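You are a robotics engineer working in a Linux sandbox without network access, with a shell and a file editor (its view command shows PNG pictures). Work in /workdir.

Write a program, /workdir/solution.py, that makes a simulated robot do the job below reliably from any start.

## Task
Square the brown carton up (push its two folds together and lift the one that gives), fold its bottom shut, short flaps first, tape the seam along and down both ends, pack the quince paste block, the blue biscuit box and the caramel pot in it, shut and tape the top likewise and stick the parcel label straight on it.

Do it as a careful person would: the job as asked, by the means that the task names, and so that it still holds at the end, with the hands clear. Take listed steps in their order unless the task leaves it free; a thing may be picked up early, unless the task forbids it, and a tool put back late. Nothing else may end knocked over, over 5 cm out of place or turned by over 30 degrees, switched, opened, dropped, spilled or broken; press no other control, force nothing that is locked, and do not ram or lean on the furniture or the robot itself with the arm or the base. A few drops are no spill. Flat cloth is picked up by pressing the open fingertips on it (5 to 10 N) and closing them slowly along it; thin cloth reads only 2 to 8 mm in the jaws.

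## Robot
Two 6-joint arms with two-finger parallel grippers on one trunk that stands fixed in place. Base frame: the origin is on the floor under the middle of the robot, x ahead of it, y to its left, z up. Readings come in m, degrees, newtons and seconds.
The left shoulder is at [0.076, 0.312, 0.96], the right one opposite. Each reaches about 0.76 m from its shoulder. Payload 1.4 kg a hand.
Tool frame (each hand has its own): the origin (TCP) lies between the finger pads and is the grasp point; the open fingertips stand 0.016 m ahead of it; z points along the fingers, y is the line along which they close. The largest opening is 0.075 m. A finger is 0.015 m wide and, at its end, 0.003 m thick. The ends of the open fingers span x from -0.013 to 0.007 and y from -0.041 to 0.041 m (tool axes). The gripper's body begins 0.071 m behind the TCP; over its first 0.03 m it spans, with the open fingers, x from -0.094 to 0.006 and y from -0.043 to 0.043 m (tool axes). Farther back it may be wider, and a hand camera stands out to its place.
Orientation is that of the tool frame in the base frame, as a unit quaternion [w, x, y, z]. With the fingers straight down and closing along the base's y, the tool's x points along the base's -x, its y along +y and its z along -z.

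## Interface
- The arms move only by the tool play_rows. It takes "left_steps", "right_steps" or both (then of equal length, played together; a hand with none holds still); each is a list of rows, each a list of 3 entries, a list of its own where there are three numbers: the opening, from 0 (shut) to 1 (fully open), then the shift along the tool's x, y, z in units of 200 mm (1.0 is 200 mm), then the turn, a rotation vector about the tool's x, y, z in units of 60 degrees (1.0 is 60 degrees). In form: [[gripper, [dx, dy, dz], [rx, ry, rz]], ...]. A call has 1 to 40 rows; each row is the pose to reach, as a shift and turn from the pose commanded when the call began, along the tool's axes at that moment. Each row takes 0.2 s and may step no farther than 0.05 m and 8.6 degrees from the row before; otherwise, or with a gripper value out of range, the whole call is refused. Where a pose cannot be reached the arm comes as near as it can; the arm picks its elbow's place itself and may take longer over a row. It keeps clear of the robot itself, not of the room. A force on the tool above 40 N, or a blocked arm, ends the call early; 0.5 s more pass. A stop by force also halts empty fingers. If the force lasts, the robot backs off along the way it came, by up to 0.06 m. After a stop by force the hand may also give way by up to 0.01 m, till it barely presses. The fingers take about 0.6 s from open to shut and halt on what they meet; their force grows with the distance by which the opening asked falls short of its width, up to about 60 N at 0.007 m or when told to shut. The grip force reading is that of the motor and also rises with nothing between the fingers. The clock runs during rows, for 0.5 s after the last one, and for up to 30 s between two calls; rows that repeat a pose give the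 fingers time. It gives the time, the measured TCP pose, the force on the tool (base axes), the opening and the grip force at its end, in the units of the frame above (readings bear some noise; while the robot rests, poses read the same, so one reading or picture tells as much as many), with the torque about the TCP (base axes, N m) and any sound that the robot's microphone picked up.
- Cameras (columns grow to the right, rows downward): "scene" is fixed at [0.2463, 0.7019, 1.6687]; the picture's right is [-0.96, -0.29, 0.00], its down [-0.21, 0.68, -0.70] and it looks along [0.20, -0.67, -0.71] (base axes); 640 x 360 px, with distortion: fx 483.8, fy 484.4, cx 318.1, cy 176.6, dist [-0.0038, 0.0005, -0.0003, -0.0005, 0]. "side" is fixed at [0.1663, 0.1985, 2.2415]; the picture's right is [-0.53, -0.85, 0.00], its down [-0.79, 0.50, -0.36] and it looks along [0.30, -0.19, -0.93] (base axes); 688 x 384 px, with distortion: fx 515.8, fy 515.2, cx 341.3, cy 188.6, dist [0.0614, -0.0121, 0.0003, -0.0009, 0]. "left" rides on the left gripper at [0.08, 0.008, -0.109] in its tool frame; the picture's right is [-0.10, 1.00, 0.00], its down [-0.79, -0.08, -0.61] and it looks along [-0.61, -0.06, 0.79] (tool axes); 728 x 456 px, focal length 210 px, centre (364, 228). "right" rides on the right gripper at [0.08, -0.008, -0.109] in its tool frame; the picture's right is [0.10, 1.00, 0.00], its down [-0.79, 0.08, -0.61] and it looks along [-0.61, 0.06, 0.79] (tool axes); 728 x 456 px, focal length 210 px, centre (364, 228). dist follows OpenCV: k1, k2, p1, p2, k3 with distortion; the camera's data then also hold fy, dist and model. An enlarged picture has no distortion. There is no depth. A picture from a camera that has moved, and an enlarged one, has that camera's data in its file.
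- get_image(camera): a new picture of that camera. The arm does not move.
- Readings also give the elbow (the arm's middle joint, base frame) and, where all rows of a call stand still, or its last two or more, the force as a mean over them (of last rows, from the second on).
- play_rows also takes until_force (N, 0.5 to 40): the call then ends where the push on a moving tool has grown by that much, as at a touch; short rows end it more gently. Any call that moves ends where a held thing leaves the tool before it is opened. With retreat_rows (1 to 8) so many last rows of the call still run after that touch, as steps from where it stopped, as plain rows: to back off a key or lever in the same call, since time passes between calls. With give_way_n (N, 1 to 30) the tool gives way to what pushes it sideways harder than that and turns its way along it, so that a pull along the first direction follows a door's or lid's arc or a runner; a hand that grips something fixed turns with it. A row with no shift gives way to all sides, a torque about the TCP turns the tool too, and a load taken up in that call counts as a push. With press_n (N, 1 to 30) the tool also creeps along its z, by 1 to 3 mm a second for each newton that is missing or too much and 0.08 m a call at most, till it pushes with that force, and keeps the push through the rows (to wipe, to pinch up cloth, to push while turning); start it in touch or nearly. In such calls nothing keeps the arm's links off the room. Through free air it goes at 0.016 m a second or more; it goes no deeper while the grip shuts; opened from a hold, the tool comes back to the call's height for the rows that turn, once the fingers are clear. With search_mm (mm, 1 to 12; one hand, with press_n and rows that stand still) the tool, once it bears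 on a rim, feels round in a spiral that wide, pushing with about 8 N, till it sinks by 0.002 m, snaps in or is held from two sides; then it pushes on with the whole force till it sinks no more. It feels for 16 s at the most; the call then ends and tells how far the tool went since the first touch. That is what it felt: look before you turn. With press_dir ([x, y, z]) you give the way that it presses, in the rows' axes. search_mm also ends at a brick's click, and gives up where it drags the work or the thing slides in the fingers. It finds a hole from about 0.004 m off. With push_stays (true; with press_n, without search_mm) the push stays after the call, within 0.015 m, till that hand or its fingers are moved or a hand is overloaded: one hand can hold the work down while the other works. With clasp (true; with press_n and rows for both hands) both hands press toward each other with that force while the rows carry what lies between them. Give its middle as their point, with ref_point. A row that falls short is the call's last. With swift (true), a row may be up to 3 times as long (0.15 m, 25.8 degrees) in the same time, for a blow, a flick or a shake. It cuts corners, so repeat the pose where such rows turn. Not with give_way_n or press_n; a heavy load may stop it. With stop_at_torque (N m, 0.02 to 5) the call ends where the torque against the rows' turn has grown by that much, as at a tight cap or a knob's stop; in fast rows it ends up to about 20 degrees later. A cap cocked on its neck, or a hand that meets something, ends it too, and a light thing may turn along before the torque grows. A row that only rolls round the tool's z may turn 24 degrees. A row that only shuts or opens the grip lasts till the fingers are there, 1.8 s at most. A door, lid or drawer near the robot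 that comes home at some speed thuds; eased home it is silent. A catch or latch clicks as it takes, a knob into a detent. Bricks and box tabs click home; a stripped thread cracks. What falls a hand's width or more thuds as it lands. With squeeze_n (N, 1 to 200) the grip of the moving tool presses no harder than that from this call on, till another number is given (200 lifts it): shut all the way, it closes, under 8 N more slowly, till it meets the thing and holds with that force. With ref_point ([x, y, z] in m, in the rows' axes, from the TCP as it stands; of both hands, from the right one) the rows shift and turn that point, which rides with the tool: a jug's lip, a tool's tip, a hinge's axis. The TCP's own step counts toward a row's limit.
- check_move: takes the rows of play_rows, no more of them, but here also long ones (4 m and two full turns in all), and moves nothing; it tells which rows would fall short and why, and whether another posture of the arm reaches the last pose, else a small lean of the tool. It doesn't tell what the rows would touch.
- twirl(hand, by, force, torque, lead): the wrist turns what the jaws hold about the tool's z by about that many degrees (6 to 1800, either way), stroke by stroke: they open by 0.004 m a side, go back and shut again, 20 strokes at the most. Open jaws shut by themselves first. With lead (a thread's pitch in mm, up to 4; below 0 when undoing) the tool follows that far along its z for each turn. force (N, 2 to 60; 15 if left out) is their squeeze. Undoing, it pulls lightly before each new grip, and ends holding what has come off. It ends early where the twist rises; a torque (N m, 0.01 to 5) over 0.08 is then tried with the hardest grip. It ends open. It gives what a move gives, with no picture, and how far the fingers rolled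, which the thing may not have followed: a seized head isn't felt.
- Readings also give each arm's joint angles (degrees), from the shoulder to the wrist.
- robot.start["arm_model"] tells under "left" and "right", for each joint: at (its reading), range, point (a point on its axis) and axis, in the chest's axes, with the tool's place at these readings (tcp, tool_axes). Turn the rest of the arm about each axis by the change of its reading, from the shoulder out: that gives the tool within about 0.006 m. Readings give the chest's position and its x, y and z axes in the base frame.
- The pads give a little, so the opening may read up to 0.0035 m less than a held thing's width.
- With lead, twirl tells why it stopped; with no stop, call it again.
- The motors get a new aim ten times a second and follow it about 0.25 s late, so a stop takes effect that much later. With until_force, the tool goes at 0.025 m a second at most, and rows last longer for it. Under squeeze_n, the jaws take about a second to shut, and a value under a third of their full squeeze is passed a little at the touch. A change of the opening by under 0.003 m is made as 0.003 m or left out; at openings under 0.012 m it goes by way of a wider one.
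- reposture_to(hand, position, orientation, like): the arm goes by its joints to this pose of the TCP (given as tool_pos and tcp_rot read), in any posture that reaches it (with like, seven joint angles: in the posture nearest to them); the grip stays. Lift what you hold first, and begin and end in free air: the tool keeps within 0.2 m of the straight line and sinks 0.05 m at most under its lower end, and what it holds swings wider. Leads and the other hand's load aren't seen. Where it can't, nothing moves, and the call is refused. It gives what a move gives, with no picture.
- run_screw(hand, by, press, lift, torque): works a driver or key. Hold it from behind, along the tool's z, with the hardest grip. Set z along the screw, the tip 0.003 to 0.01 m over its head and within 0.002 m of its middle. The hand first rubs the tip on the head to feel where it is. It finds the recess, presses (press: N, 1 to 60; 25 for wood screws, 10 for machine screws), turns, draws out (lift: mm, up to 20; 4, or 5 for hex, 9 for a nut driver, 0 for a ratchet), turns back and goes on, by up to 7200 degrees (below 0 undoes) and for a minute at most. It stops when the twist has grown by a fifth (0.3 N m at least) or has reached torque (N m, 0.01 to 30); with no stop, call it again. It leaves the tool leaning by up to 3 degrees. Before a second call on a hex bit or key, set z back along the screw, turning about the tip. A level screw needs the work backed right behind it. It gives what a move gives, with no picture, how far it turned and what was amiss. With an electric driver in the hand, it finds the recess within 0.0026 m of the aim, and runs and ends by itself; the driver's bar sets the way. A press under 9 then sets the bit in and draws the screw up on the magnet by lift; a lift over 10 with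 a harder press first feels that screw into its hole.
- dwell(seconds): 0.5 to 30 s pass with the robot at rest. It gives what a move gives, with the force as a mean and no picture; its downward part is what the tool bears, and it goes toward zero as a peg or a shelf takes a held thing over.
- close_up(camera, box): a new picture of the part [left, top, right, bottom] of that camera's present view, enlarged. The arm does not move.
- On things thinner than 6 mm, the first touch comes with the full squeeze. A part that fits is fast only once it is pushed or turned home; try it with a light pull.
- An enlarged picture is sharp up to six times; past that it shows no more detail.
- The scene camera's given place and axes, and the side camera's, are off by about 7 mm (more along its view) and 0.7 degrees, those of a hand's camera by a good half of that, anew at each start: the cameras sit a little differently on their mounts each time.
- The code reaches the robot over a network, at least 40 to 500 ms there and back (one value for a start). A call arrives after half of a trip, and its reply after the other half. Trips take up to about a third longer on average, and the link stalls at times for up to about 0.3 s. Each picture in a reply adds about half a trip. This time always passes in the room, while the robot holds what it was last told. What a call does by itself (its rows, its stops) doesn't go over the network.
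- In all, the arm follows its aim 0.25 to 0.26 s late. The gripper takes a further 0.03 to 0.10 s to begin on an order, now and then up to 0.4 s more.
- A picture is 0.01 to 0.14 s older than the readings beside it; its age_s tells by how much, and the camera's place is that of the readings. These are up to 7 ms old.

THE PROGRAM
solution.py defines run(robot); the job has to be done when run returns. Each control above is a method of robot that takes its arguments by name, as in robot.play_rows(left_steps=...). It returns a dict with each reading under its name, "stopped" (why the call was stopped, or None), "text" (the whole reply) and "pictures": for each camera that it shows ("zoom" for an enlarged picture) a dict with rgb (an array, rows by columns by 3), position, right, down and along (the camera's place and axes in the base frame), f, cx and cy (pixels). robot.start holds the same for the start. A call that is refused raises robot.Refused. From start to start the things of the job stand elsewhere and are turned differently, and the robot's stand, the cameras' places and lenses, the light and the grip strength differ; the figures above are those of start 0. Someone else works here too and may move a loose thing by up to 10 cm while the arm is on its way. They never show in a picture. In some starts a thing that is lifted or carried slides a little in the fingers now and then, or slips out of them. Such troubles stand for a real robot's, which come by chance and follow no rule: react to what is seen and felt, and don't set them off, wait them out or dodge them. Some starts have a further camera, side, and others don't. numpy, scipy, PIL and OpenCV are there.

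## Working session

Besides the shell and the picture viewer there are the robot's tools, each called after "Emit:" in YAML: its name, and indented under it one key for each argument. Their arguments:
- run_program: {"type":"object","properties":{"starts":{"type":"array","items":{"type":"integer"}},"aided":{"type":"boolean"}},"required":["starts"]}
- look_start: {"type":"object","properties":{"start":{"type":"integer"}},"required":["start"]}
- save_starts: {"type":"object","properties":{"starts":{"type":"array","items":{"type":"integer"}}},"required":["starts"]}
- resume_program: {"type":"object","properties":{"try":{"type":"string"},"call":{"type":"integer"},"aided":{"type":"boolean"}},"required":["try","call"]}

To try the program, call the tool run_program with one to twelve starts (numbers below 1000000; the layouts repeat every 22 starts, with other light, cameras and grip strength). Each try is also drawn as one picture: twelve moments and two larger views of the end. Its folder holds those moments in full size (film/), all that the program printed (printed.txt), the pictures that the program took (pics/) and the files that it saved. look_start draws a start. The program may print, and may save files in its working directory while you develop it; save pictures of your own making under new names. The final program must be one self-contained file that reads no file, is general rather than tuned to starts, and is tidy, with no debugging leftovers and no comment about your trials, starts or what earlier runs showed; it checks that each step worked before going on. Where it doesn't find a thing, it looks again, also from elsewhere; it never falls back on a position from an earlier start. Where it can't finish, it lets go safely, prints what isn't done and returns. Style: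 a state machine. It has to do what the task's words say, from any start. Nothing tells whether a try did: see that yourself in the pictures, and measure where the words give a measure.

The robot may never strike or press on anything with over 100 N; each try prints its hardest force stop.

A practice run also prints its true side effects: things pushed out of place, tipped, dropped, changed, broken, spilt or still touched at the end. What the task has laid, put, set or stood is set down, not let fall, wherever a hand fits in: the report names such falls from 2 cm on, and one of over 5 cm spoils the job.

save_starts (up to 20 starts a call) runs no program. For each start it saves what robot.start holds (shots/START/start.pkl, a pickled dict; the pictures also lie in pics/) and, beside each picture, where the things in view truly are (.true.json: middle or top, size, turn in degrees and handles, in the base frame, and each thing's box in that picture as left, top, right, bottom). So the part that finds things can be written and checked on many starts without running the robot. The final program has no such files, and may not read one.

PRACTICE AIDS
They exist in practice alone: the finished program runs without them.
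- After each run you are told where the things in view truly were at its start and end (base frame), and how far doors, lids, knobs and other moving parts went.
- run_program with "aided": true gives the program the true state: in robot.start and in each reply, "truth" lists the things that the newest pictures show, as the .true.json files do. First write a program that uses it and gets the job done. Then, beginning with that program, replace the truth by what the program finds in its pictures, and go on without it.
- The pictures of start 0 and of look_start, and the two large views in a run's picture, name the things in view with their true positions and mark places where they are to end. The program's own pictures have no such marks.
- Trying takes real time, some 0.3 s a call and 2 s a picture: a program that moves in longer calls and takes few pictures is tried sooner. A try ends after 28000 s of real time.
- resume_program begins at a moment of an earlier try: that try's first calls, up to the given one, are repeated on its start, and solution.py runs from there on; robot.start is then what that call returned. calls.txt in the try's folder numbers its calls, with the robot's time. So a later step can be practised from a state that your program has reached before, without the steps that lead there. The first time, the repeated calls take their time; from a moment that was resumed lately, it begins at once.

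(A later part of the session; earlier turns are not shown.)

```bash
cd /workdir/src; cat g_goods.py h_square.py i_flaps.py j_tape.py
```

```text
# ================================================================ handling the goods

PACKING_TILT = {QUINCE: 0, BISCUITS: 0, POT: -30}
CARRYING_TILTS = (-50, -42, -30, -15, 0, 15, 30)
GOODS_SQUEEZE = 12
TABLE_TOP = block(np.eye(4), (0, 0, TABLE - 0.1), (3, 3, 0.2))


def goods_grip(name, tilt):
    """The left hand's pose over a thing's place: it closes across the thing and leans along it."""
    return at_point((0, 0, KINDS[name].size[2] - 0.024), rot(Y, -tilt) @ aim(-Z, X))


def footprint(name):
    """A thing's outline as balls."""
    length, width, height = KINDS[name].size
    if name == POT:
        return vec((0, 0, height / 2, width / 2))
    return vec(*[(x, y, height / 2, 0.003) for x in np.linspace(-1, 1, 7) * length / 2 for y in np.linspace(-1, 1, 3) * width / 2])


def open_carton(W):
    """The carton with flared short flaps as obstacles."""
    return [block(W, (0, 0, -0.015), (LONG + 0.01, SHORT + 0.01, HIGH + FLAP)), block(W, (0, 0, 0.045), (LONG + 0.09, SHORT, 0.04))]


def grasps(rig, name, place, tilts, blocks):
    """The ways to take a thing, best first, as (its frame, grip)."""
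    ways = []
    for yaw in np.arange(0, 360, 15) if name == POT else (place[2], place[2] + 180):
        for tilt in tilts:
            S, G = on_table((*place[:2], yaw)), goods_grip(name, tilt)
            room = rig.room("left", S @ G)
            if room > 3:
                gap = min(clearance(shifted(S @ G, up * Z), OPEN_HAND, blocks + [TABLE_TOP]) for up in (0, 0.02, 0.05))
                if gap > 0.004:
                    ways.append((min(room, 15) + 1000 * min(gap, 0.02) - abs(tilt) / 5, S, G))
    return [way[1:] for way in sorted(ways, key=lambda way: -way[0])]


def packing_spot(scene):
    """Where the carton stands, with its seam from right to left, to be packed and to have its short flaps folded."""
    return vec(max(0.425, 0.532 - scene.support((0.45, 0))), 0.01, 90)


def opening_spot(scene):
    """Where the flat carton has room for a hand at either fold."""
    return vec(np.clip(scene.places[LABEL][0] - 0.2, 0.42, 0.47), max(-0.11, scene.places[GUN][1] + 0.335), 0, 2)


def out_of_way(scene, name, place, margin=0.0):
    balls = footprint(name)
    return (apply(on_table(place), balls[:, :3])[:, 1] - balls[:, 3]).min() > opening_spot(scene)[1] + 0.275 + margin


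def ready(scene, name, place):
    """Whether a thing can be taken from there as it has to be held for packing."""
    blocks = scene.obstacles(name) + open_carton(rim_frame(packing_spot(scene), False))
    return bool(grasps(scene.rig, name, place, [PACKING_TILT[name]], blocks))


def free_spot(scene, name, G, for_packing):
    """Where a thing held with this grip can be set down beside the work area, or None."""
    blocks, here = scene.obstacles(name), scene.places[name]
    if scene.box is not None:
        blocks += open_carton(scene.rim())
    roomy = scene.support((0.5, 0.33)) > 0.03
    outward = -1 if name == POT and roomy else 1
    spots = [vec(x, y, yaw) for x in np.arange(0.28, 0.73, 0.01) for y in np.arange(0.2, 0.46, 0.015) if scene.support((x, y)) > 0.028
             for yaw in range(-90, 270, 30)]
    for spot in sorted(spots, key=lambda s: 2 * abs(s[1] - 0.33) - outward * s[0] + 0.1 * norm(s[:2] - here[:2]) + 0.08 * abs(sind(s[2]))):
        S = on_table(spot)
        if (out_of_way(scene, name, spot, 0.008) and clearance(S, footprint(name), blocks) > (0.028 if roomy else 0.016)
                and scene.rig.room("left", S @ G) > 4 and clearance(S @ G, OPEN_HAND, blocks) > 0.008
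                and (not for_packing or ready(scene, name, spot))):
            return spot
    return None


def hover(scene, hand, name, choose, width):
    """Brings the open hand over a thing, following it if it has moved; returns the thing's frame and the grip."""
    rig = scene.rig
    for _ in range(4):
        way = choose(scene.places[name])
        if way is None:
            raise Trouble(f"the {name} can't be taken where it is")
        S, G = way
        rig.travel({hand: width}, **{hand: [rig.eased(hand, shifted(S @ G, up * Z)) for up in (0.16, 0.11)]})
        for up, allowed in ((0.11, 0.02), (0.045, 0.006)):
            before = scene.places[name]
            if up < 0.1:
                above = rig.eased(hand, shifted(S @ G, up * Z))
                rig.move(hand, above)
                rig.settle(**{hand: above})
            found = scene.see(name, [rig.look(hand)])
            moved = scene.places[name] - before
            if not found or norm(moved[:2]) > allowed:
                rig.move(hand, rig.eased(hand, shifted(S @ G, 0.15 * Z)))
                if not found:
                    scene.seek(name)
                break
            S = on_table((*scene.places[name][:2], heading(S[:3, 0]) + (0 if name == POT else wrap(moved[2], 180))))
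        else:
            return S, G
    raise Trouble(f"the {name} doesn't stay in its place")


def take(scene, hand, name, choose, thickness, squeeze):
    rig = scene.rig
    S, G = hover(scene, hand, name, choose, min(0.075, thickness + 0.035))
    rig.move(hand, rig.eased(hand, shifted(S @ G, 0.025 * Z)), S @ G, step=0.015)
    rig.settle(within=0.003, **{hand: S @ G})
    rig.jaws(squeeze, **{hand: 0})
    if not -0.006 < rig.opening(hand) - thickness < 0.005:
        raise Trouble(f"the {name} is not in the jaws")
    return S, G


def set_aside(scene, name, for_packing):
    """Carries a thing, as low as the others allow, to a free spot; tells whether it had a way to do so."""
    rig, plan = scene.rig, {}

    def choose(place):
        blocks = scene.obstacles(name) + (open_carton(scene.rim()) if scene.box is not None else [])
        for S, G in grasps(rig, name, place, CARRYING_TILTS, blocks)[:5]:
            plan["spot"] = free_spot(scene, name, G, for_packing)
            if plan["spot"] is not None:
                return S, G
        return None
    if choose(scene.places[name]) is None:
        return False
    S, G = take(scene, "left", name, choose, KINDS[name].size[1], GOODS_SQUEEZE)
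    E = on_table(plan["spot"])
    turn = rig.motors("left", E @ G)[5] - rig.motors("left", S @ G)[5]
    about = min((wrap(plan["spot"][2] - heading(S[:3, 0])) + k for k in (-360, 0, 360)), key=lambda a: abs(a - turn))
    way = [placed(*(S[:3, 3] + s * (E[:3, 3] - S[:3, 3])), heading(S[:3, 0]) + s * about) for s in np.linspace(0, 1, 9)]
    free = min(min(clearance(T, footprint(name), scene.obstacles(name)), clearance(T @ G, OPEN_HAND, scene.obstacles(name))) for T in way[1:])
    lift = 0.02 if free > 0.012 else 0.065
    if rig.move("left", *[rig.eased("left", shifted(T @ G, lift * Z)) for T in way], carrying=True):
        raise Trouble(f"the {name} has slipped")
    rig.settle(left=shifted(E @ G, lift * Z))
    rig.move("left", shifted(rig.cmd["left"], -(lift + 0.002) * Z), step=0.015)
    rig.jaws(left=0.075)
    rig.move("left", shifted(E @ G, 0.04 * Z), rig.eased("left", shifted(E @ G, 0.12 * Z)))
    scene.places[name] = plan["spot"]
    if not scene.see(name, [rig.look("left")]):
        scene.seek(name)
    return True


def draw_near(scene, name):
    """Drags a thing that is too far to be taken toward the left shoulder, with the fingertips on its top."""
    rig, place = scene.rig, scene.places[name]
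    top = vec(*place[:2], TABLE + KINDS[name].size[2])
    out = unit((top - arm_base("left")) * (1, 1, 0))
    R = aim(out - 2 * Z, -Z)
    way = [at_point(top + d * out, R) for d in np.linspace(0.003, -0.1, 6)]
    above = rig.eased("left", shifted(way[0], 0.03 * Z))
    rig.travel({"left": 0.025}, left=[rig.eased("left", shifted(way[2], 0.14 * Z)), above])
    rig.settle(left=above)
    rig.move("left", rig.eased("left", way[0]), *[rig.order("left", T, -4 * Z - min(k, 1) * 3 * out) for k, T in enumerate(way)], step=0.012)
    rig.move("left", rig.eased("left", shifted(way[-1], 0.1 * Z)))
    scene.places[name] = place - 0.09 * out
    if not scene.see(name, [rig.look("left")]):
        scene.seek(name)


def clear_table(scene):
    """Sets the goods beside the work area; where there is room, so that they can be taken for packing."""
    for _ in range(10):
        todo = sorted(GOODS, key=lambda name: -scene.places[name][1])
        waiting = [name for name in todo if not out_of_way(scene, name, scene.places[name])]
        if not waiting:
            return
        if any(set_aside(scene, name, True) for name in waiting) or any(set_aside(scene, name, False) for name in waiting):
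            continue
        far = max(waiting, key=lambda name: norm(scene.places[name][:2] - arm_base("left")[:2]))
        if norm(scene.places[far][:2] - arm_base("left")[:2]) > 0.45:
            draw_near(scene, far)
        elif not any(set_aside(scene, name, False) for name in todo[::-1] if name not in waiting):
            break
    raise Trouble("the goods are still in the way")


# ================================================================ squaring the carton up


def drag_flat(scene):
    """Slides the flat carton to the opening spot under the fingertips of both hands."""
    rig, start, goal = scene.rig, scene.tube, opening_spot(scene)
    corner = vec(goal[0], min(start[1] + 0.02, goal[1]), *goal[2:])

    def hands(x, up=0.0, force=None):
        tips = {h: apply(on_table(x), (0, y, 0.01 + up)) for h, y in (("left", 0.135), ("right", -0.1))}
        return {h: rig.order(h, at_point(p, aim(toward(heading(p - arm_base(h)), 62), -Z)), force) for h, p in tips.items()}
    rig.travel({h: 0 for h in HANDS}, **hands(start, 0.08))
    way = [hands(a + s * (b - a), 0, min(4, 100 * s * norm((b - a)[:2])) * toward(heading(b - a)) - 7 * Z)
           for a, b in ((start, corner), (corner, goal)) for s in np.linspace(0, 1, 4)]
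    rig.go(hands(start), *way, hands(goal), hands(goal, 0.08), step=0.015)


def square_up(scene):
    """Pushes the folds together, lifts the right one, and leans the tube so far past square that it springs back to square."""
    rig, F = scene.rig, on_table(scene.tube)
    ex, ey, rest = F[:3, 0], F[:3, 1], scene.tube[3]
    left_fold, hinge = apply(F, (0, 0.175, 0)), apply(F, (0, -0.035, CARD))

    def leaning(degrees):
        return aim(sind(degrees) * ey - cosd(degrees) * Z, -ex)

    def corner(a):
        return hinge + SHORT * (sind(a) * Z - cosd(a) * ey)

    def notch(a, width, behind):
        """The upper fingertip lies on the top wall and the lower one behind the corner."""
        return at_point(corner(a) + behind * ey + CARD * Z, leaning(np.interp(a, (95, 135), (36, 8))), vec(0, width / 2, 0.016))

    def pushing(a, width, ahead, down):
        return {"left": rig.order("left", L, -ahead * ey - 4 * Z), "right": rig.order("right", notch(a, width, min(0.037, 1.24 * width)), ahead * ey - down * Z)}

    def held_fold():
        return apply(rig.tool("left"), (0, 0.003, 0.016)) - 0.003 * ey

    def reached(width):
        """The corner's angle, from the length of the diagonal between the hands."""
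        span = apply(rig.tool("right"), (0, width / 2, 0.016)) - min(0.037, 1.24 * width) * ey - CARD * Z - held_fold()
        return math.degrees(math.acos(np.clip(((span @ ey) ** 2 + span[2] ** 2 - LONG ** 2 - SHORT ** 2) / (2 * LONG * SHORT), -1, 1)))

    L = at_point(left_fold + 0.003 * ey, leaning(-36), vec(0, 0.003, 0.016))
    R = at_point(corner(rest) - 0.01 * ey - 0.008 * Z, leaning(36), vec(0, -0.009, 0.016))

    def beside(gap, up):
        return {"left": shifted(L, gap * ey + up * Z), "right": shifted(R, -gap * ey + up * Z)}
    rig.travel({"left": 0, "right": 0.012}, **beside(0.02, 0.05))
    rig.go(beside(0.02, -0.008), beside(-0.005, -0.012), step=0.008)
    L, R = (shifted(T, (rig.tool(h) - T)[2, 3] * Z) for h, T in zip(HANDS, (L, R)))
    lifting = ((8, 0), (9, 0.002), (14, 0.008), (14, 0.016), (14, 0.026), (12, 0.04), (9, 0.06), (7, 0.08))
    rig.go(*[{"left": rig.order("left", L, -push * ey - 4 * Z),
              "right": rig.order("right", shifted(R, up * Z + (SHORT - math.sqrt(SHORT ** 2 - up ** 2)) * ey), push * ey + 0.5 * Z)}
             for push, up in lifting], pushing(48, 0.012, 6, 1.5), step=0.006)
    print('   lifted %.0f'%reached(0.012)); rig.look('scene'); show_truth(rig)
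    if reached(0.012) < 25:
        raise Trouble("the folds don't give")
    hinge = hinge + ey * ((held_fold() - hinge) @ ey - LONG)
    rig.go(*[{**pushing(a, width, ahead, down), "width": {"right": width}} for a, width, ahead, down in
             ((54, 0.028, 6, 3), (70, 0.035, 5, 3.5), (82, 0.041, 4.5, 5))], step=0.008)
    print('   85: %.0f'%reached(0.041)); rig.look('scene'); show_truth(rig)
    L = turned(L, ex, -9, apply(L, TIP))
    for ahead in (5, 6.5, 8, 10):
        rig.go(pushing(101, 0.05, ahead, 1.2 * ahead), step=0.008, widths={"right": 0.05})
        print('   101: %.0f'%reached(0.05)); rig.look('scene'); show_truth(rig)
        if reached(0.05) > 96:
            break
    else:
        raise Trouble("the tube doesn't go past square")
    hinge = hinge + ey * ((held_fold() - hinge) @ ey - LONG)
    rig.go(pushing(101, 0.05, 3, 15), step=0.01)
    L = rig.tool("left")
    rig.move("left", shifted(L, 0.02 * ey + 0.015 * Z), shifted(L, 0.06 * ey + 0.06 * Z), shifted(L, 0.08 * ey + 0.16 * Z))

    def pressing(a, down, ahead=0.0):
        return rig.order("right", notch(a, 0.075, 0.037), ahead * ey - down * Z)
    rig.move("right", *[pressing(a, np.interp(a, (95, 110, 140), (15, 11, 6)), np.interp(a, (95, 110), (3, 0))) for a in np.linspace(105, 138, 6)],
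             step=0.01, width=0.075)
    rig.wait(20)
    rig.move("right", *[pressing(a, 3) for a in np.linspace(130, 92, 6)], shifted(pressing(92, 0), 0.06 * Z), step=0.01)


def stand_up(scene):
    """Takes the tube by its upper bottom flap and stands it bottom up on the packing spot."""
    rig, square = scene.rig, scene.tube[3]
    C = on_table(scene.tube) @ FLAT_TO_TUBE
    hinge = flap_frame("back", "bottom", 0, square)[0]
    E = pose((*packing_spot(scene)[:2], TABLE + FLAP + HIGH / 2), rot(Y, 90)) @ pose((0, -hinge[1] / 2, 0))
    corners = np.concatenate(panels(np.eye(4), square, {}))

    def hand(s, clear, approach):
        F = pose(blend(C, E, s)[:3, 3], rot(Z, -s * s * scene.tube[2]) @ C[:3, :3] @ rot(Y, 90 * s))
        F = shifted(F, (TABLE + clear - apply(F, corners)[:, 2].min()) * Z)
        G = pose(hinge - 0.037 * X + 0.01 * Y, aim(toward(approach), cross(toward(approach), Z)))
        return F @ turned(G, Y, max(18 - 90 * s, sind(90 * s) - 8 * cosd(90 * s)), hinge)
    approach = max(range(30, 56, 4), key=lambda a: min(min(rig.room("right", hand(s, 0.02, a)) for s in (0, 0.3, 0.6, 1)),
                                                       rig.room("right", hand(0, -0.012, a) @ pose(-0.07 * Z))))
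    P = hand(0, 0, approach)
    A = shifted(P, -0.012 * Z)
    before = rig.eased("right", A @ pose(-0.08 * Z))
    rig.travel({"right": 0.045}, right=[shifted(before, 0.12 * Z), before])
    rig.move("right", A, step=0.015)
    rig.settle(right=A)
    rig.jaws(15, right=0)
    if rig.opening("right") < 0.001:
        raise Trouble("the flap is not in the jaws")
    if rig.move("right", P, *[hand(s, 0.025, approach) for s in np.linspace(0.1, 1, 10)], step=0.02, turn=6, carrying=True):
        raise Trouble("the carton has slipped")
    rig.move("right", hand(1, 0.005, approach), hand(1, -0.003, approach), step=0.008)
    rig.jaws(right=0.03)
    rig.move("right", rig.eased("right", rig.cmd["right"] @ pose(-0.085 * Z)))


# ================================================================ folding the flaps
# All in the rim frame. A flap's angle is 0 upright and 90 shut; let go, it springs back by nearly half.

STRAIGHT_EDGE, SLOPED_EDGE = vec(0.006, 0, 0.016), vec(-0.011, 0, 0.016)   # the fingertips' two corners
FOLDED = (52, 60, 52, 60)


def lean_axes(along, across, camera):
    """Fingers that point down, leaning along and across the seam, with the camera at this heading."""
    return aim(vec(math.tan(math.radians(along)), math.tan(math.radians(across)), -1), toward(camera))


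def flap_normal(out, a):
    return cosd(a) * out + sind(a) * Z


def on_flap(out, a, along, off=0.0):
    """A point off the outer face of the flap on the side `out`, so far along from its hinge."""
    hinge = out * (LONG + CARD) / 2 - 0.004 * Z if out[0] else out * (SHORT + CARD) / 2
    return hinge + along * (cosd(a) * Z - sind(a) * out) + (CARD / 2 + off) * flap_normal(out, a)


def from_end(hand, lean):
    s = side_of(hand)
    return rot(X, -lean) @ aim((-s * sind(60), 0, -cosd(60)), s * X)


def arrive(scene, widths, **poses):
    """Brings the hands down to their poses, making sure on the way that the carton is still in its place."""
    rig = scene.rig
    rig.travel(widths, **{h: [rig.eased(h, shifted(T, up * Z)) for up in (0.1, 0.06)] for h, T in poses.items()})
    scene.confirm_box(list(poses))
    poses = {h: rig.eased(h, T) for h, T in poses.items()}
    rig.go(poses, step=0.015)
    rig.settle(**poses)


def fold_short_flaps(scene):
    """The inner finger of each hand folds a short flap; the jaws end astride the far long flap."""
    rig, W = scene.rig, scene.rim()
    first = {"left": scene.box[5], "right": scene.box[7]}

    def folding(share, off=0.0, push=1.0):
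        stage = {}
        for h in HANDS:
            out, R, a = side_of(h) * X, from_end(h, 15), first[h] + share * (105 - first[h])
            point = vec(np.interp(a, (20, 60), (-0.011, 0.006)), np.sign(R[1, 1]) * 0.039, 0.016)
            T = W @ at_point(on_flap(out, a, np.interp(a, (0, 30, 90), (0.052, 0.058, 0.048)), off) - 0.034 * Y, R, point)
            force = push * np.interp(a, (first[h], first[h] + 15, 105), (2, 4.5, 5.5))
            stage[h] = rig.order(h, T, -force * W[:3, :3] @ flap_normal(out, a - 15 * sind(2 * min(a, 90))), point)
        return stage
    arrive(scene, {h: 0.075 for h in HANDS}, **folding(0, 0.02, 0))
    rig.go(*map(folding, np.linspace(0, 1, 10)), step=0.008, turn=4, squeeze_n=20)


def fold_first_long_flap(scene):
    """Leans the far long flap over the short ones, hands it over to the left fingers and presses it shut."""
    rig, W = scene.rig, scene.rim()

    def astride(hand, lean, up, x=0.06, force=0.0):
        p = -Y * (SHORT + CARD) / 2 + side_of(hand) * x * X + up * (rot(X, -lean) @ Z)
        return rig.order(hand, W @ at_point(p, from_end(hand, lean), STRAIGHT_EDGE), -force * Z)

    def pressing(a, lean, force=0.0):
        R = rot(X, -lean) @ aim((-1, 0, -1), X)
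        point = vec(0.006, -np.sign(R[1, 1]) * 0.017, 0.016)
        return rig.order("left", W @ at_point(on_flap(-Y, a, 0.05) + 0.03 * X, R, point), -force * Z, point)
    rig.go(*[{**{h: astride(h, lean, up, force=5) for h in HANDS}, "width": {h: width for h in HANDS}}
             for lean, up, width in ((28, -0.006, 0.035), (48, 0, 0.016))], step=0.008, turn=4)
    rig.move("right", astride("right", 52, 0.004, force=6), width=0, step=0.008, squeeze_n=25)
    rig.jaws(right=0)
    if rig.opening("right") < 0.001:
        raise Trouble("the long flap is not in the jaws")
    rig.move("left", astride("left", 46, 0.022, 0.065), astride("left", 44, 0.04, 0.135), width=0.02, step=0.01)
    over = shifted(pressing(46, 5), 0.012 * Z)
    rig.move("left", shifted(astride("left", 30, 0.045, 0.135), 0.04 * Z), shifted(over, 0.03 * Z), over, width=0.034, step=0.02)
    rig.settle(left=over)
    rig.move("left", pressing(46, 5, 2), pressing(50, 5, 7), step=0.008)
    rig.move("right", astride("right", 50, 0.022, 0.065), astride("right", 48, 0.04, 0.135),
             shifted(astride("right", 40, 0.045, 0.14), 0.05 * Z), width=0.02, step=0.01)
    rig.move("left", pressing(62, 3, 10), pressing(76, 0, 11), pressing(90, -6, 14), step=0.008)
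    rig.wait(3)
    rig.move("left", pressing(85, -4), pressing(55, 0), shifted(pressing(45, 0), 0.06 * Z), step=0.012)


def carry_by_flap(scene, spot):
    """Slides and turns the carton to a spot by the upright long flap on its left."""
    rig, W, goal = scene.rig, scene.rim(), rim_frame(spot, scene.legs)
    G = pose((0, 0.072, 0.035), lean_axes(38, 0, 180))
    before = rig.eased("right", W @ G @ pose(-0.075 * Z))
    rig.travel({"right": 0.04}, right=[rig.eased("right", shifted(before, 0.05 * Z)), before])
    scene.confirm_box(["right"])
    rig.move("right", W @ G, step=0.015)
    rig.settle(right=W @ G)
    rig.jaws(25, right=0)
    if rig.opening("right") < 0.001:
        raise Trouble("the flap is not in the jaws")
    if rig.move("right", *[blend(W, goal, s) @ G for s in np.linspace(0.1, 1, 10)], step=0.02, turn=6, carrying=True):
        raise Trouble("the flap has slipped")
    rig.settle(right=goal @ G)
    rig.jaws(right=0.03)
    rig.move("right", rig.eased("right", rig.cmd["right"] @ pose(-0.09 * Z)))


def on_long_flap(hand, a, off=0.0):
    """The shut fingers' sloped edge on the long flap at the hand's own side."""
    s = side_of(hand)
    R = lean_axes(12, -s * np.interp(a, (20, 90), (20, 45)), 90 * s)
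    return at_point(on_flap(s * Y, a, 0.05, off + 0.021 * sind(max(0, 23 - a))), R, SLOPED_EDGE)


def fold_second_long_flap(scene):
    """The right hand holds its flap shut, and the carton with it, while the left one sweeps the other flap down."""
    rig, W, first = scene.rig, scene.rim(), scene.box[6]

    def holding(a, force, across=0.0):
        return rig.order("right", W @ on_long_flap("right", a), W[:3, :3] @ (across * Y - force * flap_normal(-Y, a)), SLOPED_EDGE)
    arrive(scene, {h: 0 for h in HANDS}, left=W @ on_long_flap("left", first, 0.02), right=W @ on_long_flap("right", 50, 0.015))
    rig.move("right", holding(52, 2), holding(65, 5), holding(80, 9), holding(90, 15), step=0.008)
    force, last = 6.0, -99
    while force < 18:
        p = apply(inv(W) @ rig.tool("left"), SLOPED_EDGE) - (SHORT + CARD) / 2 * Y
        a = math.degrees(math.atan2(-p[1], p[2]) + 0.002 / math.hypot(p[1], p[2]))
        a = max(first, a + 0.3 * max(0, 23 - a))
        print(' %.0f/%.0f' % (a, 1000*math.hypot(p[1], p[2])), end='')
        if a - last < 7:
            if a > 84:
                break
            force += 1.5
        last = max(a, last)
        push = -force * W[:3, :3] @ flap_normal(Y, np.clip(a - 3, 10, 90))
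        rig.go({"left": rig.order("left", W @ on_long_flap("left", min(a + 5, 92)), push, SLOPED_EDGE), "right": holding(90, 15, 3)}, step=0.012)
    else:
        raise Trouble("the second long flap doesn't go down")
    rig.wait(5)
    rig.go(*[{h: rig.eased(h, shifted(W @ on_long_flap(h, a), up * Z)) for h in HANDS} for a, up in ((80, 0), (50, 0), (40, 0.05))], step=0.012)


# ================================================================ taping

ROLLER_IN_TOOL = inv(GUN_GRIP)[:3, 3]
GUN_WAY = ((0.14, -0.042, 80), (0.122, 0.022, 78), (-0.095, 0.014, 45), (-0.127, 0.016, 45), (-0.12, -0.052, 45))
GUN_BALLS = vec((0, 0, 0, 0.03), (-0.014, 0.02, 0, 0.028), (-0.109, 0.058, 0, 0.06))


def over_seam(x, y, z, toward_heading, pitch):
    return at_point((x, y, z), aim(toward(toward_heading, pitch), -Z), STRAIGHT_EDGE)


def taping_spot(scene):
    """Where the right arm can lead the gun over the whole seam, clear of the feeder, with the carton well on the table."""
    rig, feeder = scene.rig, scene.obstacles()
    poses = [("right", gun_at(*way) @ GUN_GRIP) for way in GUN_WAY] + [("left", on_long_flap("left", 0)), ("left", over_seam(-0.055, 0, 0, -12, 50))]
    best = (-99, None)
    for spot in itertools.product(np.arange(0.39, 0.485, 0.01), np.arange(-0.23, -0.09, 0.02), range(-22, 11, 3)):
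        W = rim_frame(spot, scene.legs)
        merit = min(8, 200 * (scene.support(spot) - 0.075), 400 * (clearance(W @ gun_at(*GUN_WAY[0]), GUN_BALLS, feeder) - 0.002))
        for hand, T in poses:
            if merit > best[0]:
                merit = min(merit, rig.room(hand, W @ T) + (1 if hand == "right" else 4))
        best = max(best, (merit, spot), key=lambda b: b[0])
    print('   spot', fm(best[1], 2), '%.1f' % best[0])
    return vec(*best[1])


class Gun:
    """The tape gun in the right hand; moves put its roller at (x, z) over the seam, with the handle at a rise."""

    def __init__(self, scene):
        self.scene, self.rig, self.grip, self.bias, self.W = scene, scene.rig, GUN_GRIP, np.zeros(3), scene.rim()

    def fetch(self):
        rig = self.rig
        S, G = take(self.scene, "right", GUN, lambda place: (on_table(place), GUN_ON_TABLE @ GUN_GRIP), 0.022, 200)
        self.grip = inv(S @ GUN_ON_TABLE) @ rig.tool("right")
        save_views([rig.look('right')], 'gun0', (self.grip, rig.tool('right'), dict(rig.robot.th)))
        rig.load["right"] = (4.5 * Z, apply(inv(self.grip), (-0.115, 0.05, 0)))
        if rig.move("right", *[rig.order("right", shifted(S @ G, up * Z)) for up in (0.03, 0.1, 0.2)], step=0.02, carrying=True):
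            raise Trouble("the gun has slipped")

    def order(self, x, z, rise, push=(0, 0), aside=0.0):
        T, roller = self.W @ shifted(gun_at(x, z, rise), self.bias + aside * Y) @ self.grip, inv(self.grip)[:3, 3]
        return self.rig.order("right", self.rig.eased("right", T, roller, 1.5), self.W[:3, :3] @ vec(push[0], 0, push[1]), roller, 1.5)

    def roller(self):
        return (inv(self.W) @ self.rig.tool("right") @ inv(self.grip))[:3, 3]

    def to(self, x, z, rise, push=(0, 0), tries=1, step=0.006, **others):
        """Moves the roller and learns from where it gets to; along a push, the carton decides where that is."""
        for _ in range(tries):
            stop = self.rig.go({"right": self.order(x, z, rise, push), **others}, step=step, turn=3, carrying=True)
            off = (vec(x, 0, z) - self.roller()) * (not push[0], 1, not push[1])
            print('  %.0f,%.0f' % (1000 * x, 1000 * z), fm(1000 * self.roller()), ''.join(h[0] for h in self.rig.heard), stop or '', end=';')
            if stop == "slipped":
                raise Trouble("the gun has slipped")
            self.bias = np.clip(self.bias + 0.7 * off, -0.035, 0.035)
            if np.abs(off).max() < 0.004:
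                break

    def put_back(self, place):
        rig = self.rig
        P = on_table(place) @ GUN_ON_TABLE @ self.grip
        rig.travel(carrying=True, right=rig.order("right", shifted(P, 0.16 * Z)))
        rig.move("right", rig.order("right", shifted(P, 0.02 * Z)), step=0.02)
        rig.load["right"] = None
        rig.move("right", shifted(P, -0.002 * Z), step=0.008)
        rig.jaws(right=0.055)
        rig.move("right", shifted(P, 0.05 * Z), rig.eased("right", shifted(P, 0.16 * Z)), step=0.02)


def hold_seam(scene, force=23):
    """Presses both long flaps shut with a left fingertip on either side of the seam."""
    rig, W = scene.rig, scene.rim()

    def holding(z, down, ahead=0.0):
        return rig.order("left", W @ over_seam(-0.055, 0, z, -12, 50), ahead * W[:3, 0] - down * Z, STRAIGHT_EDGE)
    arrive(scene, {"left": 0.066}, left=holding(0.05, 0))
    rig.go(*[{"left": holding(z, down), "width": {"left": width}} for z, down, width in
             ((0.034, 0, 0.06), (0.03, 6, 0.052), (0.022, 12, 0.044), (0.012, 16, 0.036), (0.002, force, 0.03))], step=0.008, turn=4)
    print('   hold', fm(1000 * apply(inv(W) @ rig.tool('left'), STRAIGHT_EDGE)))
    return lambda ahead, z=0.002, down=force: holding(z, down, ahead)


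def lay_tape(scene, gun, holding):
    """Rolls the tape up the far wall, along the seam and down the near wall, and cuts it."""
    rig, W, end = scene.rig, scene.rim(), LONG / 2 + CARD + ROLLER
    gun.W, rig.heard = W, []

    def anchor(z, down=0.0, x=0.0, y=0.058, back=0.0):
        return rig.order("left", W @ over_seam(x, y, z, -55, 32), -down * Z - back * W[:3, 0], STRAIGHT_EDGE)
    gun.to(0.133, -0.042, 80, tries=3)
    for z in (-0.042, -0.022, -0.006):
        gun.to(end, z, 80, (-9, 0), left=holding(6))
    gun.to(end, -0.004, 80, (-1, 0), step=0.012, left=holding(0))
    gun.to(0.122, 0.022, 78, tries=2)
    gun.to(0.102, 0.022, 76, tries=3)
    for x in (0.1, 0.08, 0.06, 0.045):
        gun.to(x, 0.014, 76, (0, -11))
    rig.move("left", holding(0, down=2), holding(0, 0.03, 0), anchor(0.04, x=-0.08, y=0.09), step=0.015)
    rig.move("left", anchor(0.03), anchor(0.002), anchor(0.002, 16), width=0, step=0.015)
    for x in (0.02, -0.01, -0.04, -0.07, -0.095):
        gun.to(x, 0.014, np.interp(x, (-0.09, 0.04), (45, 76)), (0, -11))
    gun.bias = vec(-0.003, gun.bias[1] / 2, -0.006)
    gun.to(-0.1, 0.018, 45, step=0.012)
    gun.to(-0.127, 0.016, 45)
    gun.to(-0.125, -0.012, 45, tries=2)
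    for z, rise, push in ((-0.012, 45, 2), (-0.012, 45, 3.5), (-0.032, 45, 3.5), (-0.052, 45, 3.5), (-0.052, 52, 3.5), (-0.052, 60, 3.5)):
        gun.to(-end, z, rise, (push, 0))
    rig.go({"right": gun.order(-0.15, -0.04, 55), "left": anchor(0.002)}, {"right": gun.order(-0.14, 0.03, 45), "left": anchor(0.03)},
           {"left": anchor(0.06, x=-0.05, y=0.14)}, step=0.02)
    rig.move("right", gun.order(0, 0.04, 45, aside=-0.15))
```

```bash
cd /workdir/src; cat devtools.py off.py; ls ../dev; cat ../dev/s5.py ../dev/s6.py
```

```text
# ---------------------------------------------------------------- DEV ONLY
import pickle, zlib, base64, copy, traceback, time
from PIL import Image
np.set_printoptions(precision=4, suppress=True, linewidth=200)


class Spy:
    def __init__(self, robot, n):
        self._r = robot; self.n = n; self.start = robot.start; self.Refused = robot.Refused; self.last = None; self.th = {}; self.fresh = {}
    def __getattr__(self, name):
        f = getattr(self._r, name)
        def g(**k):
            r = f(**k); self.n += 1; self.last = r; self.th.update({t['name']: t for t in r.get('truth') or []}); self.fresh.update({t['name']: t for t in r.get('truth') or []} if name in ('get_image', 'close_up') else {})
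            extra = [l for l in r['text'].split('\n') if 'left the tool' not in l and not any(l.startswith(p) for p in ('t:', 'left_', 'right_', 'chest', 'taken', 'left joints allow', 'right joints allow', 'stops so far')) and 'times; it has' not in l]
            if extra and name not in ('check_move','reposture_to'): print('   [%d %s]' % (self.n, name), ' | '.join(extra).replace('; the commanded pose is now the measured one','')[:200])
            return r
        return g

def plain(o):
    return o
SAVED = {}
def mark(scene, name, extra=None):
    rig = scene.rig; keep = rig.robot; rig.robot = None; ov = scene.overview; rgb = ov.rgb; ov.rgb = None; ov.colours = np.zeros(ov.colours.shape, np.uint8)
    SAVED[name] = zlib.compress(pickle.dumps(dict(n=keep.n, rig=rig.__dict__, scene={k: v for k, v in scene.__dict__.items() if k not in ('rig', 'overview')}, ov=ov.__dict__, extra=extra)))
    rig.robot = keep; ov.rgb = rgb
    pickle.dump(SAVED, open('marks.pkl', 'wb'))
    print('MARK', name, keep.n, 't', rig.now.get('t'))

def begin(robot):
    st = pickle.loads(zlib.decompress(base64.b64decode(RESUME))) if RESUME else None
    rig = Rig.__new__(Rig)
    spy = Spy(robot, st['n'] if st else 0)
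    scene = Scene(rig)
    if st:
        rig.__dict__.update(st['rig']); rig.robot = spy; scene.__dict__.update(st['scene'])
        scene.overview = View.__new__(View); scene.overview.__dict__.update(st['ov'])
    else:
        rig.__init__(spy)
    return scene, rig, (st['extra'] if st else None)

def save(view, name, extra=None):
    Image.fromarray(view.rgb).save(name + '.png'); pickle.dump(dict(T=view.T, f=view.f, c=view.c, camera=view.camera, extra=extra), open(name + '.pkl', 'wb'))

def status(rig, tag='', hands=HANDS):
    out = []
    for h in hands:
        T = rig.tool(h); C = rig.cmd[h]
        out.append('%s p%s e%s %.1fd F%s o%.1f' % (h[0].upper(), fm(T[:3, 3] * 1000), fm((T[:3, 3] - C[:3, 3]) * 1000), angle_between(T, C), fm(rig.now[h+'_wrist_force']), rig.opening(h) * 1000))
    print(tag, ' | '.join(out))

def fm(v, d=0):
    return '(' + ','.join(('%.' + str(d) + 'f') % a for a in v) + ')'

def zoom_at(rig, camera, p, half, name=None):
    z = rig.zoom(rig.look(camera), p, half)
    if name: save(z, name)
    return z

def truth(rig):
    return {t['name']: t for t in rig.now.get('truth') or []}

def true_carton(th, square=None):
    if not isinstance(th, dict): th = truth(th)
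    for n in ('left', 'right', 'back'):
        t = th.get(f'brown carton {n} wall')
        if t: square = t['now'] if n != 'back' else 180 - t['now']
    if square is None: square = 90
    A, B, fl = [], [], {}
    for n, t in th.items():
        w = n.split()
        if n == 'brown carton': A.append(vec(0, 0, -0.07175)); B.append(t['centre'])
        elif n.endswith('wall'):
            m, _, o, _ = wall_frame(w[2], square); A.append(m + o * CARD / 2); B.append(t['centre'])
        elif n.endswith('flap'):
            h, _, d, _, _ = flap_frame(w[2], w[3], t['now'], square); A += [h, h + d * FLAP / 2]; B += [t['pivot'], t['centre']]; fl[w[2], w[3]] = t['now']
    A, B = np.array(A), np.array(B)
    if len(A) < 3: return None, square, fl
    R = Rotation.align_vectors(B - B.mean(0), A - A.mean(0))[0].as_matrix()
    T = pose(B.mean(0) - R @ A.mean(0), R)
    true_carton.res = np.abs(apply(T, A) - B).max()
    return T, square, fl

def show_truth(rig, tag=''):
    T, sq, fl = true_carton(rig)
    if T is None: print(tag, 'T: ?'); return
    print(tag, 'T: sq%.1f' % sq, ' '.join('%s%s=%.0f' % (k[0][0], k[1][0], v) for k, v in sorted(fl.items()) if abs(v) > 0.9), 'p' + fm(T[:3, 3] * 1000), 'x' + fm(T[:3, 0], 2), 'y' + fm(T[:3, 1], 2))

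def view_pose(rig, hand, target, direction, dist, floor=0.80):
    best = None
    for roll in range(0, 360, 10):
        for off in (0, 10, 20, 28):
            for sw in (-30, -15, 0, 15, 30):
                d = rot(X, sw) @ rot(Y, -off) @ Z
                d0 = unit(direction)
                A = aim(d0, rot(d0, roll) @ unit(np.cross(d0, vec(0.3, 0.5, 0.2))))
                R = A @ aim(d, X).T
                T = pose(vec(*target) - d0 * dist - R @ vec(0.08, 0, -0.109), R)
                low = min(apply(T, p)[2] for p in [(0, .045, .016), (0, -.045, .016), (-.094, .045, -.07), (-.094, -.045, -.07), (0.1, 0, -0.11)])
                s = min(rig.room(hand, T), 15) - abs(sw) * 0.1 - max(0, floor - low) * 2000
                if best is None or s > best[0]: best = (s, T)
    return best

PAL=np.uint8([(120,0,120),(60,90,130),(200,160,100),(255,255,255),(40,40,40),(255,0,0),(0,0,255),(255,200,0),(0,255,0)])
TRUE_NAME={QUINCE:'quince paste block',BISCUITS:'blue biscuit box',POT:'caramel pot',GUN:'red tape gun',LABEL:'parcel label'}
def true_place(th,name):
    if name==FLAT:
        T=true_carton(th)[0]@inv(FLAT_TO_TUBE); return vec(T[0,3],T[1,3],heading(T[:3,0]))
    t=th.get(TRUE_NAME[name])
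    return vec(np.nan,np.nan,np.nan) if t is None else vec(*t['centre'][:2],t['yaw']+(90 if name==LABEL else 0))
def wrap3(d,kind): return vec(d[0],d[1],wrap(d[2],kind.period))

def save_views(views, name, extra=None):
    pickle.dump(([dict(v.__dict__) for v in views], extra), open(name + '.pkl', 'wb'))
def things(scene, tag=''):
    th = scene.rig.robot.th
    print(tag, ' '.join('%s%s%s' % (n[0].upper(), fm(p * (1000, 1000, 1)), 'e' + fm(wrap3(p - true_place(th, n), KINDS[n]) * (1000, 1000, n != POT))) for n, p in scene.places.items() if n in GOODS))

def tube_err(scene, tag, share=None):
    T, sq, fl = true_carton(scene.rig.robot.fresh); F = T @ inv(FLAT_TO_TUBE)
    t = vec(F[0, 3], F[1, 3], heading(F[:3, 0]), sq)
    print(tag, 'tube', fm(scene.tube * (1000, 1000, 1, 1)), 'e', fm((scene.tube - t) * (1000, 1000, 1, 1)), 'tilt%.0f' % math.degrees(math.acos(min(1, F[2, 2]))), '' if share is None else 'a%.2f' % share)
def true_box(th, hd):
    T, sq, fl = true_carton(th)
    end = 'top' if T[2, 0] > 0 else 'bottom'; up = T[:3, 0] * np.sign(T[2, 0])
    mid = apply(T, (0, -cosd(sq) * SHORT / 2, 0)) + up * HIGH / 2
    h = hd + wrap(heading(T[:3, 1]) - hd, 180); R = rot(Z, h)
    ang = [fl.get((max(WALLS, key=lambda w: (T[:3, :3] @ wall_frame(w, sq)[2]) @ (R @ d)), end), np.nan) for d in (-Y, X, Y, -X)]
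    u = T[:3, :3] @ wall_frame('left', sq)[1]; u = R.T @ u; u = u * np.sign(u[1])
    return vec(mid[0], mid[1], h, math.degrees(math.atan2(u[1], -u[0])), *ang), mid[2], math.degrees(math.acos(min(1, up[2])))
def box_err(scene, tag, share=None):
    t, z, tilt = true_box(scene.rig.robot.fresh, scene.box[2]); k = (1000, 1000, 1, 1, 1, 1, 1, 1)
    print(tag, 'box', fm(t * k), 'e', fm((scene.box - t) * k), ('z%.0f tilt%.0f' % (1000 * z, tilt)) if tilt > 1.5 else '', '' if share is None else 'a%.2f' % share)
_views = Scene.views
def _v(self, *a, **k):
    self.rig.robot.fresh = {}
    v = _views(self, *a, **k); save_views(v, 'v%03d' % self.rig.robot.n, dict(self.rig.robot.fresh)); return v
Scene.views = _v
import os,pickle,json,glob,sys
for p in sorted(glob.glob('/workdir/src/?_*.py'))+['/workdir/src/devtools.py']: exec(compile(open(p).read(),p,'exec'))
def start(i): return pickle.load(open(f'/workdir/shots/{i}/start.pkl','rb'))
def true0(i):
    th={}
    for f in glob.glob(f'/workdir/shots/{i%22}/pics/*.true.json')+glob.glob(f'/workdir/shots/{i%22+22}/pics/*.true.json'):
        for t in json.load(open(f))['things']: th.setdefault(t['name'],t)
    return th
def rundir(n):
    a=str(n).split(':'); return glob.glob(f'/workdir/runs/{int(a[0]):03d}_'+('start'+a[1] if len(a)>1 else '*'))[0]
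def loadv(n,name):
    b=rundir(n)+'/'+name
    v=View.__new__(View); v.camera='scene'; v.__dict__.update(pickle.load(open(b+'.pkl','rb'))); v.rgb=np.array(Image.open(b+'.png').convert('RGB')); return v
def loadp(path):
    d=json.load(open(path.replace('.png','.json'))); d['rgb']=np.array(Image.open(path).convert('RGB')); return View(d,path.split('_')[-1][:-4])
def ortho(v,origin,ex,ey,xr,yr,res,grid=0.02):
    """image columns along ex, rows along -ey"""
    xs=np.arange(xr[0],xr[1],res); ys=np.arange(yr[1],yr[0],-res)
    P=np.asarray(origin)+xs[None,:,None]*ex+ys[:,None,None]*ey
    uv=v.project(P).astype('f4'); im=cv2.remap(v.rgb,uv[...,0],uv[...,1],cv2.INTER_LINEAR)
    im=np.clip((im/255.)**0.7*255*1.15,0,255).astype('u1')
    if grid:
        for g in np.arange(math.ceil(xr[0]/grid),xr[1]/grid):
            c=int(round((g*grid-xr[0])/res))
            if c<im.shape[1]: im[::5,c]=(255,255,0); cv2.putText(im,'%d'%round(g*grid*1000),(c+1,10),0,0.35,(255,255,255),1)
        for g in np.arange(math.ceil(yr[0]/grid),yr[1]/grid):
            r=int(round((yr[1]-g*grid)/res))
            if r<im.shape[0]: im[r,::5]=(255,255,0); cv2.putText(im,'%d'%round(g*grid*1000),(1,r-1),0,0.35,(255,255,255),1)
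    return im
def put(ims,cols=2,out='/tmp/m.png'):
    h=max(i.shape[0] for i in ims); w=max(i.shape[1] for i in ims)
    W=np.zeros((h*((len(ims)+cols-1)//cols),w*cols,3),'u1')
    for j,i in enumerate(ims): W[(j//cols)*h:(j//cols)*h+i.shape[0],(j%cols)*w:(j%cols)*w+i.shape[1]]=i if i.ndim==3 else i[...,None]
    Image.fromarray(W).save(out)
def mkview(d):
    v=View.__new__(View); v.__dict__.update(d); return v
def survey(n):
    V,th=pickle.load(open(rundir(n)+'/survey.pkl','rb')); return [mkview(d) for d in V],th
def line(im,v,P,col,closed=True):
    P=np.asarray(P)
    if (apply(inv(v.T),P)[:,2]>0.03).all(): cv2.polylines(im,[np.int32(np.clip(v.project(P),-3000,3000)*16)],closed,col,1,cv2.LINE_AA,4)
def draw_truth(v,th):
    im=v.rgb.copy()
    for n,t in th.items():
        if 'carton' in n or 'size' not in t or 'gun' in n or 'feeder' in n: continue
        s=vec(*t['size'])/2; R=rot(Z,t['yaw']); c=np.array(t['centre'])
        line(im,v,[c+R@(s*(a,b,1)) for a,b in ((1,1),(1,-1),(-1,-1),(-1,1))],(0,255,0))
    C,sq,fl=true_carton(th)
    for w,e in FLAPS:
        if w in ('back','left') or sq>20:
            h,a,d,n,wd=flap_frame(w,e,fl.get((w,e),0),sq); line(im,v,apply(C,[h+a*wd/2,h+a*wd/2+d*FLAP,h-a*wd/2+d*FLAP,h-a*wd/2]),(255,255,0))
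    return im
ba1.py
ba2.py
base.py
cam.py
clear.py
devtools.py
e1.py
e10.py
e11.py
e12.py
e13.py
e14.py
e15.py
e16.py
e17.py
e18.py
e19.py
e2.py
e20.py
e21.py
e22.py
e23.py
e24.py
e25.py
e26.py
e27.py
e28.py
e29.py
e3.py
e30.py
e31.py
e32.py
e33.py
e34.py
e35.py
e4.py
e5.py
e6.py
e7.py
e8.py
e9.py
gunm.py
mk.py
model.py
off.py
opt.py
rig0.py
rig1.py
s1.py
s2.py
s3.py
s4.py
s5.py
s6.py
s7.py
s8.py
test_kin.py

def flip(rig, W, goal, force=6):
    """W: rim frame of the carton standing bottom up."""
    depth, half = 0.072, SHORT / 2 + CARD
    def hands(F, roll, slant, gap=0.0, push=0.0):
        out = {}
        for h in HANDS:
            s = side_of(h); k = slant if h == 'right' else 0.3 * slant
            R = aim(-s * Y + 0.3 * k * X - 0.2 * k * Z, rot(Y, roll) @ X)
            T = F @ at_point(s * (half + gap) * Y, R, vec(-0.003, 0, 0.016))
            out[h] = rig.order(h, T, -s * push * F[:3, 1] + 0.5 * Z * (push > 0))
        return out
    def run(seq, **k): return rig.go(**k, **{h: [w[h] for w in seq] for h in HANDS})
    A, B = W @ pose(-depth * Z), goal @ pose(-depth * Z)
    def lifted(roll):
        c = [(x, z) for x in (-0.11, 0.11) for z in (depth + 0.002, depth - HIGH - FLAP)]
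        low = min(z * cosd(roll) - x * sind(roll) for x, z in c)
        return pose((*B[:2, 3], TABLE - low + 0.025), B[:3, :3])
    print('room', [[round(room(h, w[h])) for h in HANDS] for w in (hands(A, 0, 1, 0.03), hands(A, 0, 1), hands(B, 0, 0), hands(lifted(90), 90, 0), hands(lifted(180), 180, 0), hands(shifted(lifted(180), -0.03 * Z), 180, 0, 0.02))])
    P = hands(A, 0, 1, 0.025)
    rig.travel(grips={h: 0.045 for h in HANDS}, **{h: shifted(T, 0.11 * Z) for h, T in P.items()})
    rig.go(**P); rig.settle(**P); status(rig, 'at')
    run([hands(A, 0, 1), hands(A, 0, 1, 0, force)], step=0.008); status(rig, 'clasp'); rig.look('side'); show_truth(rig)
    run([hands(shifted(blend(A, B, s), 0.0 * Z), 0, 1 - s, 0, force) for s in np.linspace(0.1, 1, 10)], step=0.015); status(rig, 'carried'); rig.look('side'); show_truth(rig)
    for part in ((0, 15, 30, 45), (60, 75, 90), (105, 120, 135), (150, 165, 180)):
        run([hands(lifted(a), a, 0, 0, force) for a in part], step=0.015, turn=5); rig.look('side'); status(rig, str(part[-1])); show_truth(rig)
    D = shifted(lifted(180), -0.028 * Z)
    run([hands(D, 180, 0, 0, force)], step=0.006); rig.look('side'); show_truth(rig, 'down')
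    run([hands(D, 180, 0), hands(D, 180, 0.5, 0.02)], step=0.008)
    run([hands(shifted(D, 0.16 * Z), 180, 0.5, 0.03)]); rig.look('side'); show_truth(rig, 'free')

def flare(rig, W, top=78):
    def at(h, a, off=0.0, force=0.0):
        s = side_of(h)
        R = lean_axes(-s * np.interp(a, (0, top), (12, 20)), -20, 90 + 16 * s)
        p, n = on_flap(s * X, LONG, -a, 0.052, -0.008 - off)
        push = on_flap(s * X, LONG, -a + 12 * sind(2 * a), 0)[1]
        return rig.order(h, W @ at_point(p, R), force * W[:3, :3] @ push)
    A = {h: at(h, 0, 0.02) for h in HANDS}
    print('room', [[round(room(h, at(h, a))) for a in (0, 40, top)] for h in HANDS])
    rig.travel(grips={h: 0 for h in HANDS}, **{h: shifted(T, 0.06 * Z) for h, T in A.items()})
    rig.go(step=0.015, **A); rig.settle(**A)
    rig.go(step=0.008, **{h: [at(h, a, 0, np.interp(a, (0, 15, 80), (2, 4, 5))) for a in np.linspace(0, top, 7)] for h in HANDS}); rig.look('side'); show_truth(rig, 'flared')
    rig.go(step=0.012, **{h: [at(h, top - 15), at(h, 35), shifted(at(h, 30), 0.07 * Z)] for h in HANDS}); rig.look('side'); show_truth(rig, 'free')

def thing(rig, name):
    t = truth(rig).get(name)
    return t and 'c%s yaw%.0f tilt%.0f' % (fm(1000 * vec(*t['centre'])), t['yaw'], t['tilt'])

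def eased(hand, T, margin=4):
    d = unit((T[:3, 3] - arm_base(hand)) * (1, 1, 0))
    for extra in range(0, 60, 2):
        S = turned(T, np.cross(d, Z), extra, T[:3, 3])
        if room(hand, S) >= margin: return S
    return T

def pack(rig, W, name, u, tilt, rise, squeeze):
    t = truth(rig)[name]; height = t['size'][2]
    G = at_point((0, 0, height - 0.024), rot(Y, -tilt) @ aim(-Z, X))
    yaws = range(0, 360, 10) if 'pot' in name else (t['yaw'], t['yaw'] + 180)
    picks = [(pose((*t['centre'][:2], TABLE), rot(Z, a)) @ G, a) for a in yaws]
    P = max(picks, key=lambda b: min(room('left', b[0]), room('left', shifted(b[0], 0.05 * Z))))[0]
    E = W @ pose((u, 0, -HIGH + 0.006 + rise)) @ G
    def up(T, dz, du=0): return eased('left', shifted(T, dz * Z - du * u * W[:3, 0]))
    print(name, 'room', [round(room('left', T)) for T in (P, E)])
    rig.travel(left=[up(P, 0.17)], grips={'left': 0.075}); rig.go(left=up(P, 0.04)); rig.settle(left=up(P, 0.04))
    rig.go(step=0.015, left=shifted(P, rig.cmd['left'][:3, 3] - up(P, 0.04)[:3, 3])); rig.set_grip(left=0, rows=2, squeeze=squeeze); status(rig, 'grip F%.1f' % rig.now['left_gripper_force'], ['left'])
    assert not rig.go(left=[up(P, 0.05), up(P, 0.2)], carrying=True); status(rig, 'up', ['left'])
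    over = up(E, 0.185 - rise, 0.5)
    rig.travel(left=over); rig.settle(left=over); save(rig.look('left'), name[:3] + '_over'); status(rig, 'over', ['left'])
    rig.go(step=0.015, left=[up(E, 0.12 - rise, 0.4), up(E, 0.075 - rise, 0.3), up(E, 0.02)]); rig.settle(left=up(E, 0.02))
    rig.go(step=0.008, left=shifted(rig.cmd['left'], -0.022 * Z)); status(rig, 'down', ['left']); rig.look('side'); print(thing(rig, name)); save(rig.look('scene'), name[:3] + '_in')
    rig.set_grip(left=0.072, rows=2)
    rig.go(step=0.02, left=[up(E, 0.05, 0.2), up(E, 0.12 - rise, 0.4), over]); rig.look('left'); print(thing(rig, name)); rig.look('side'); show_truth(rig)
```

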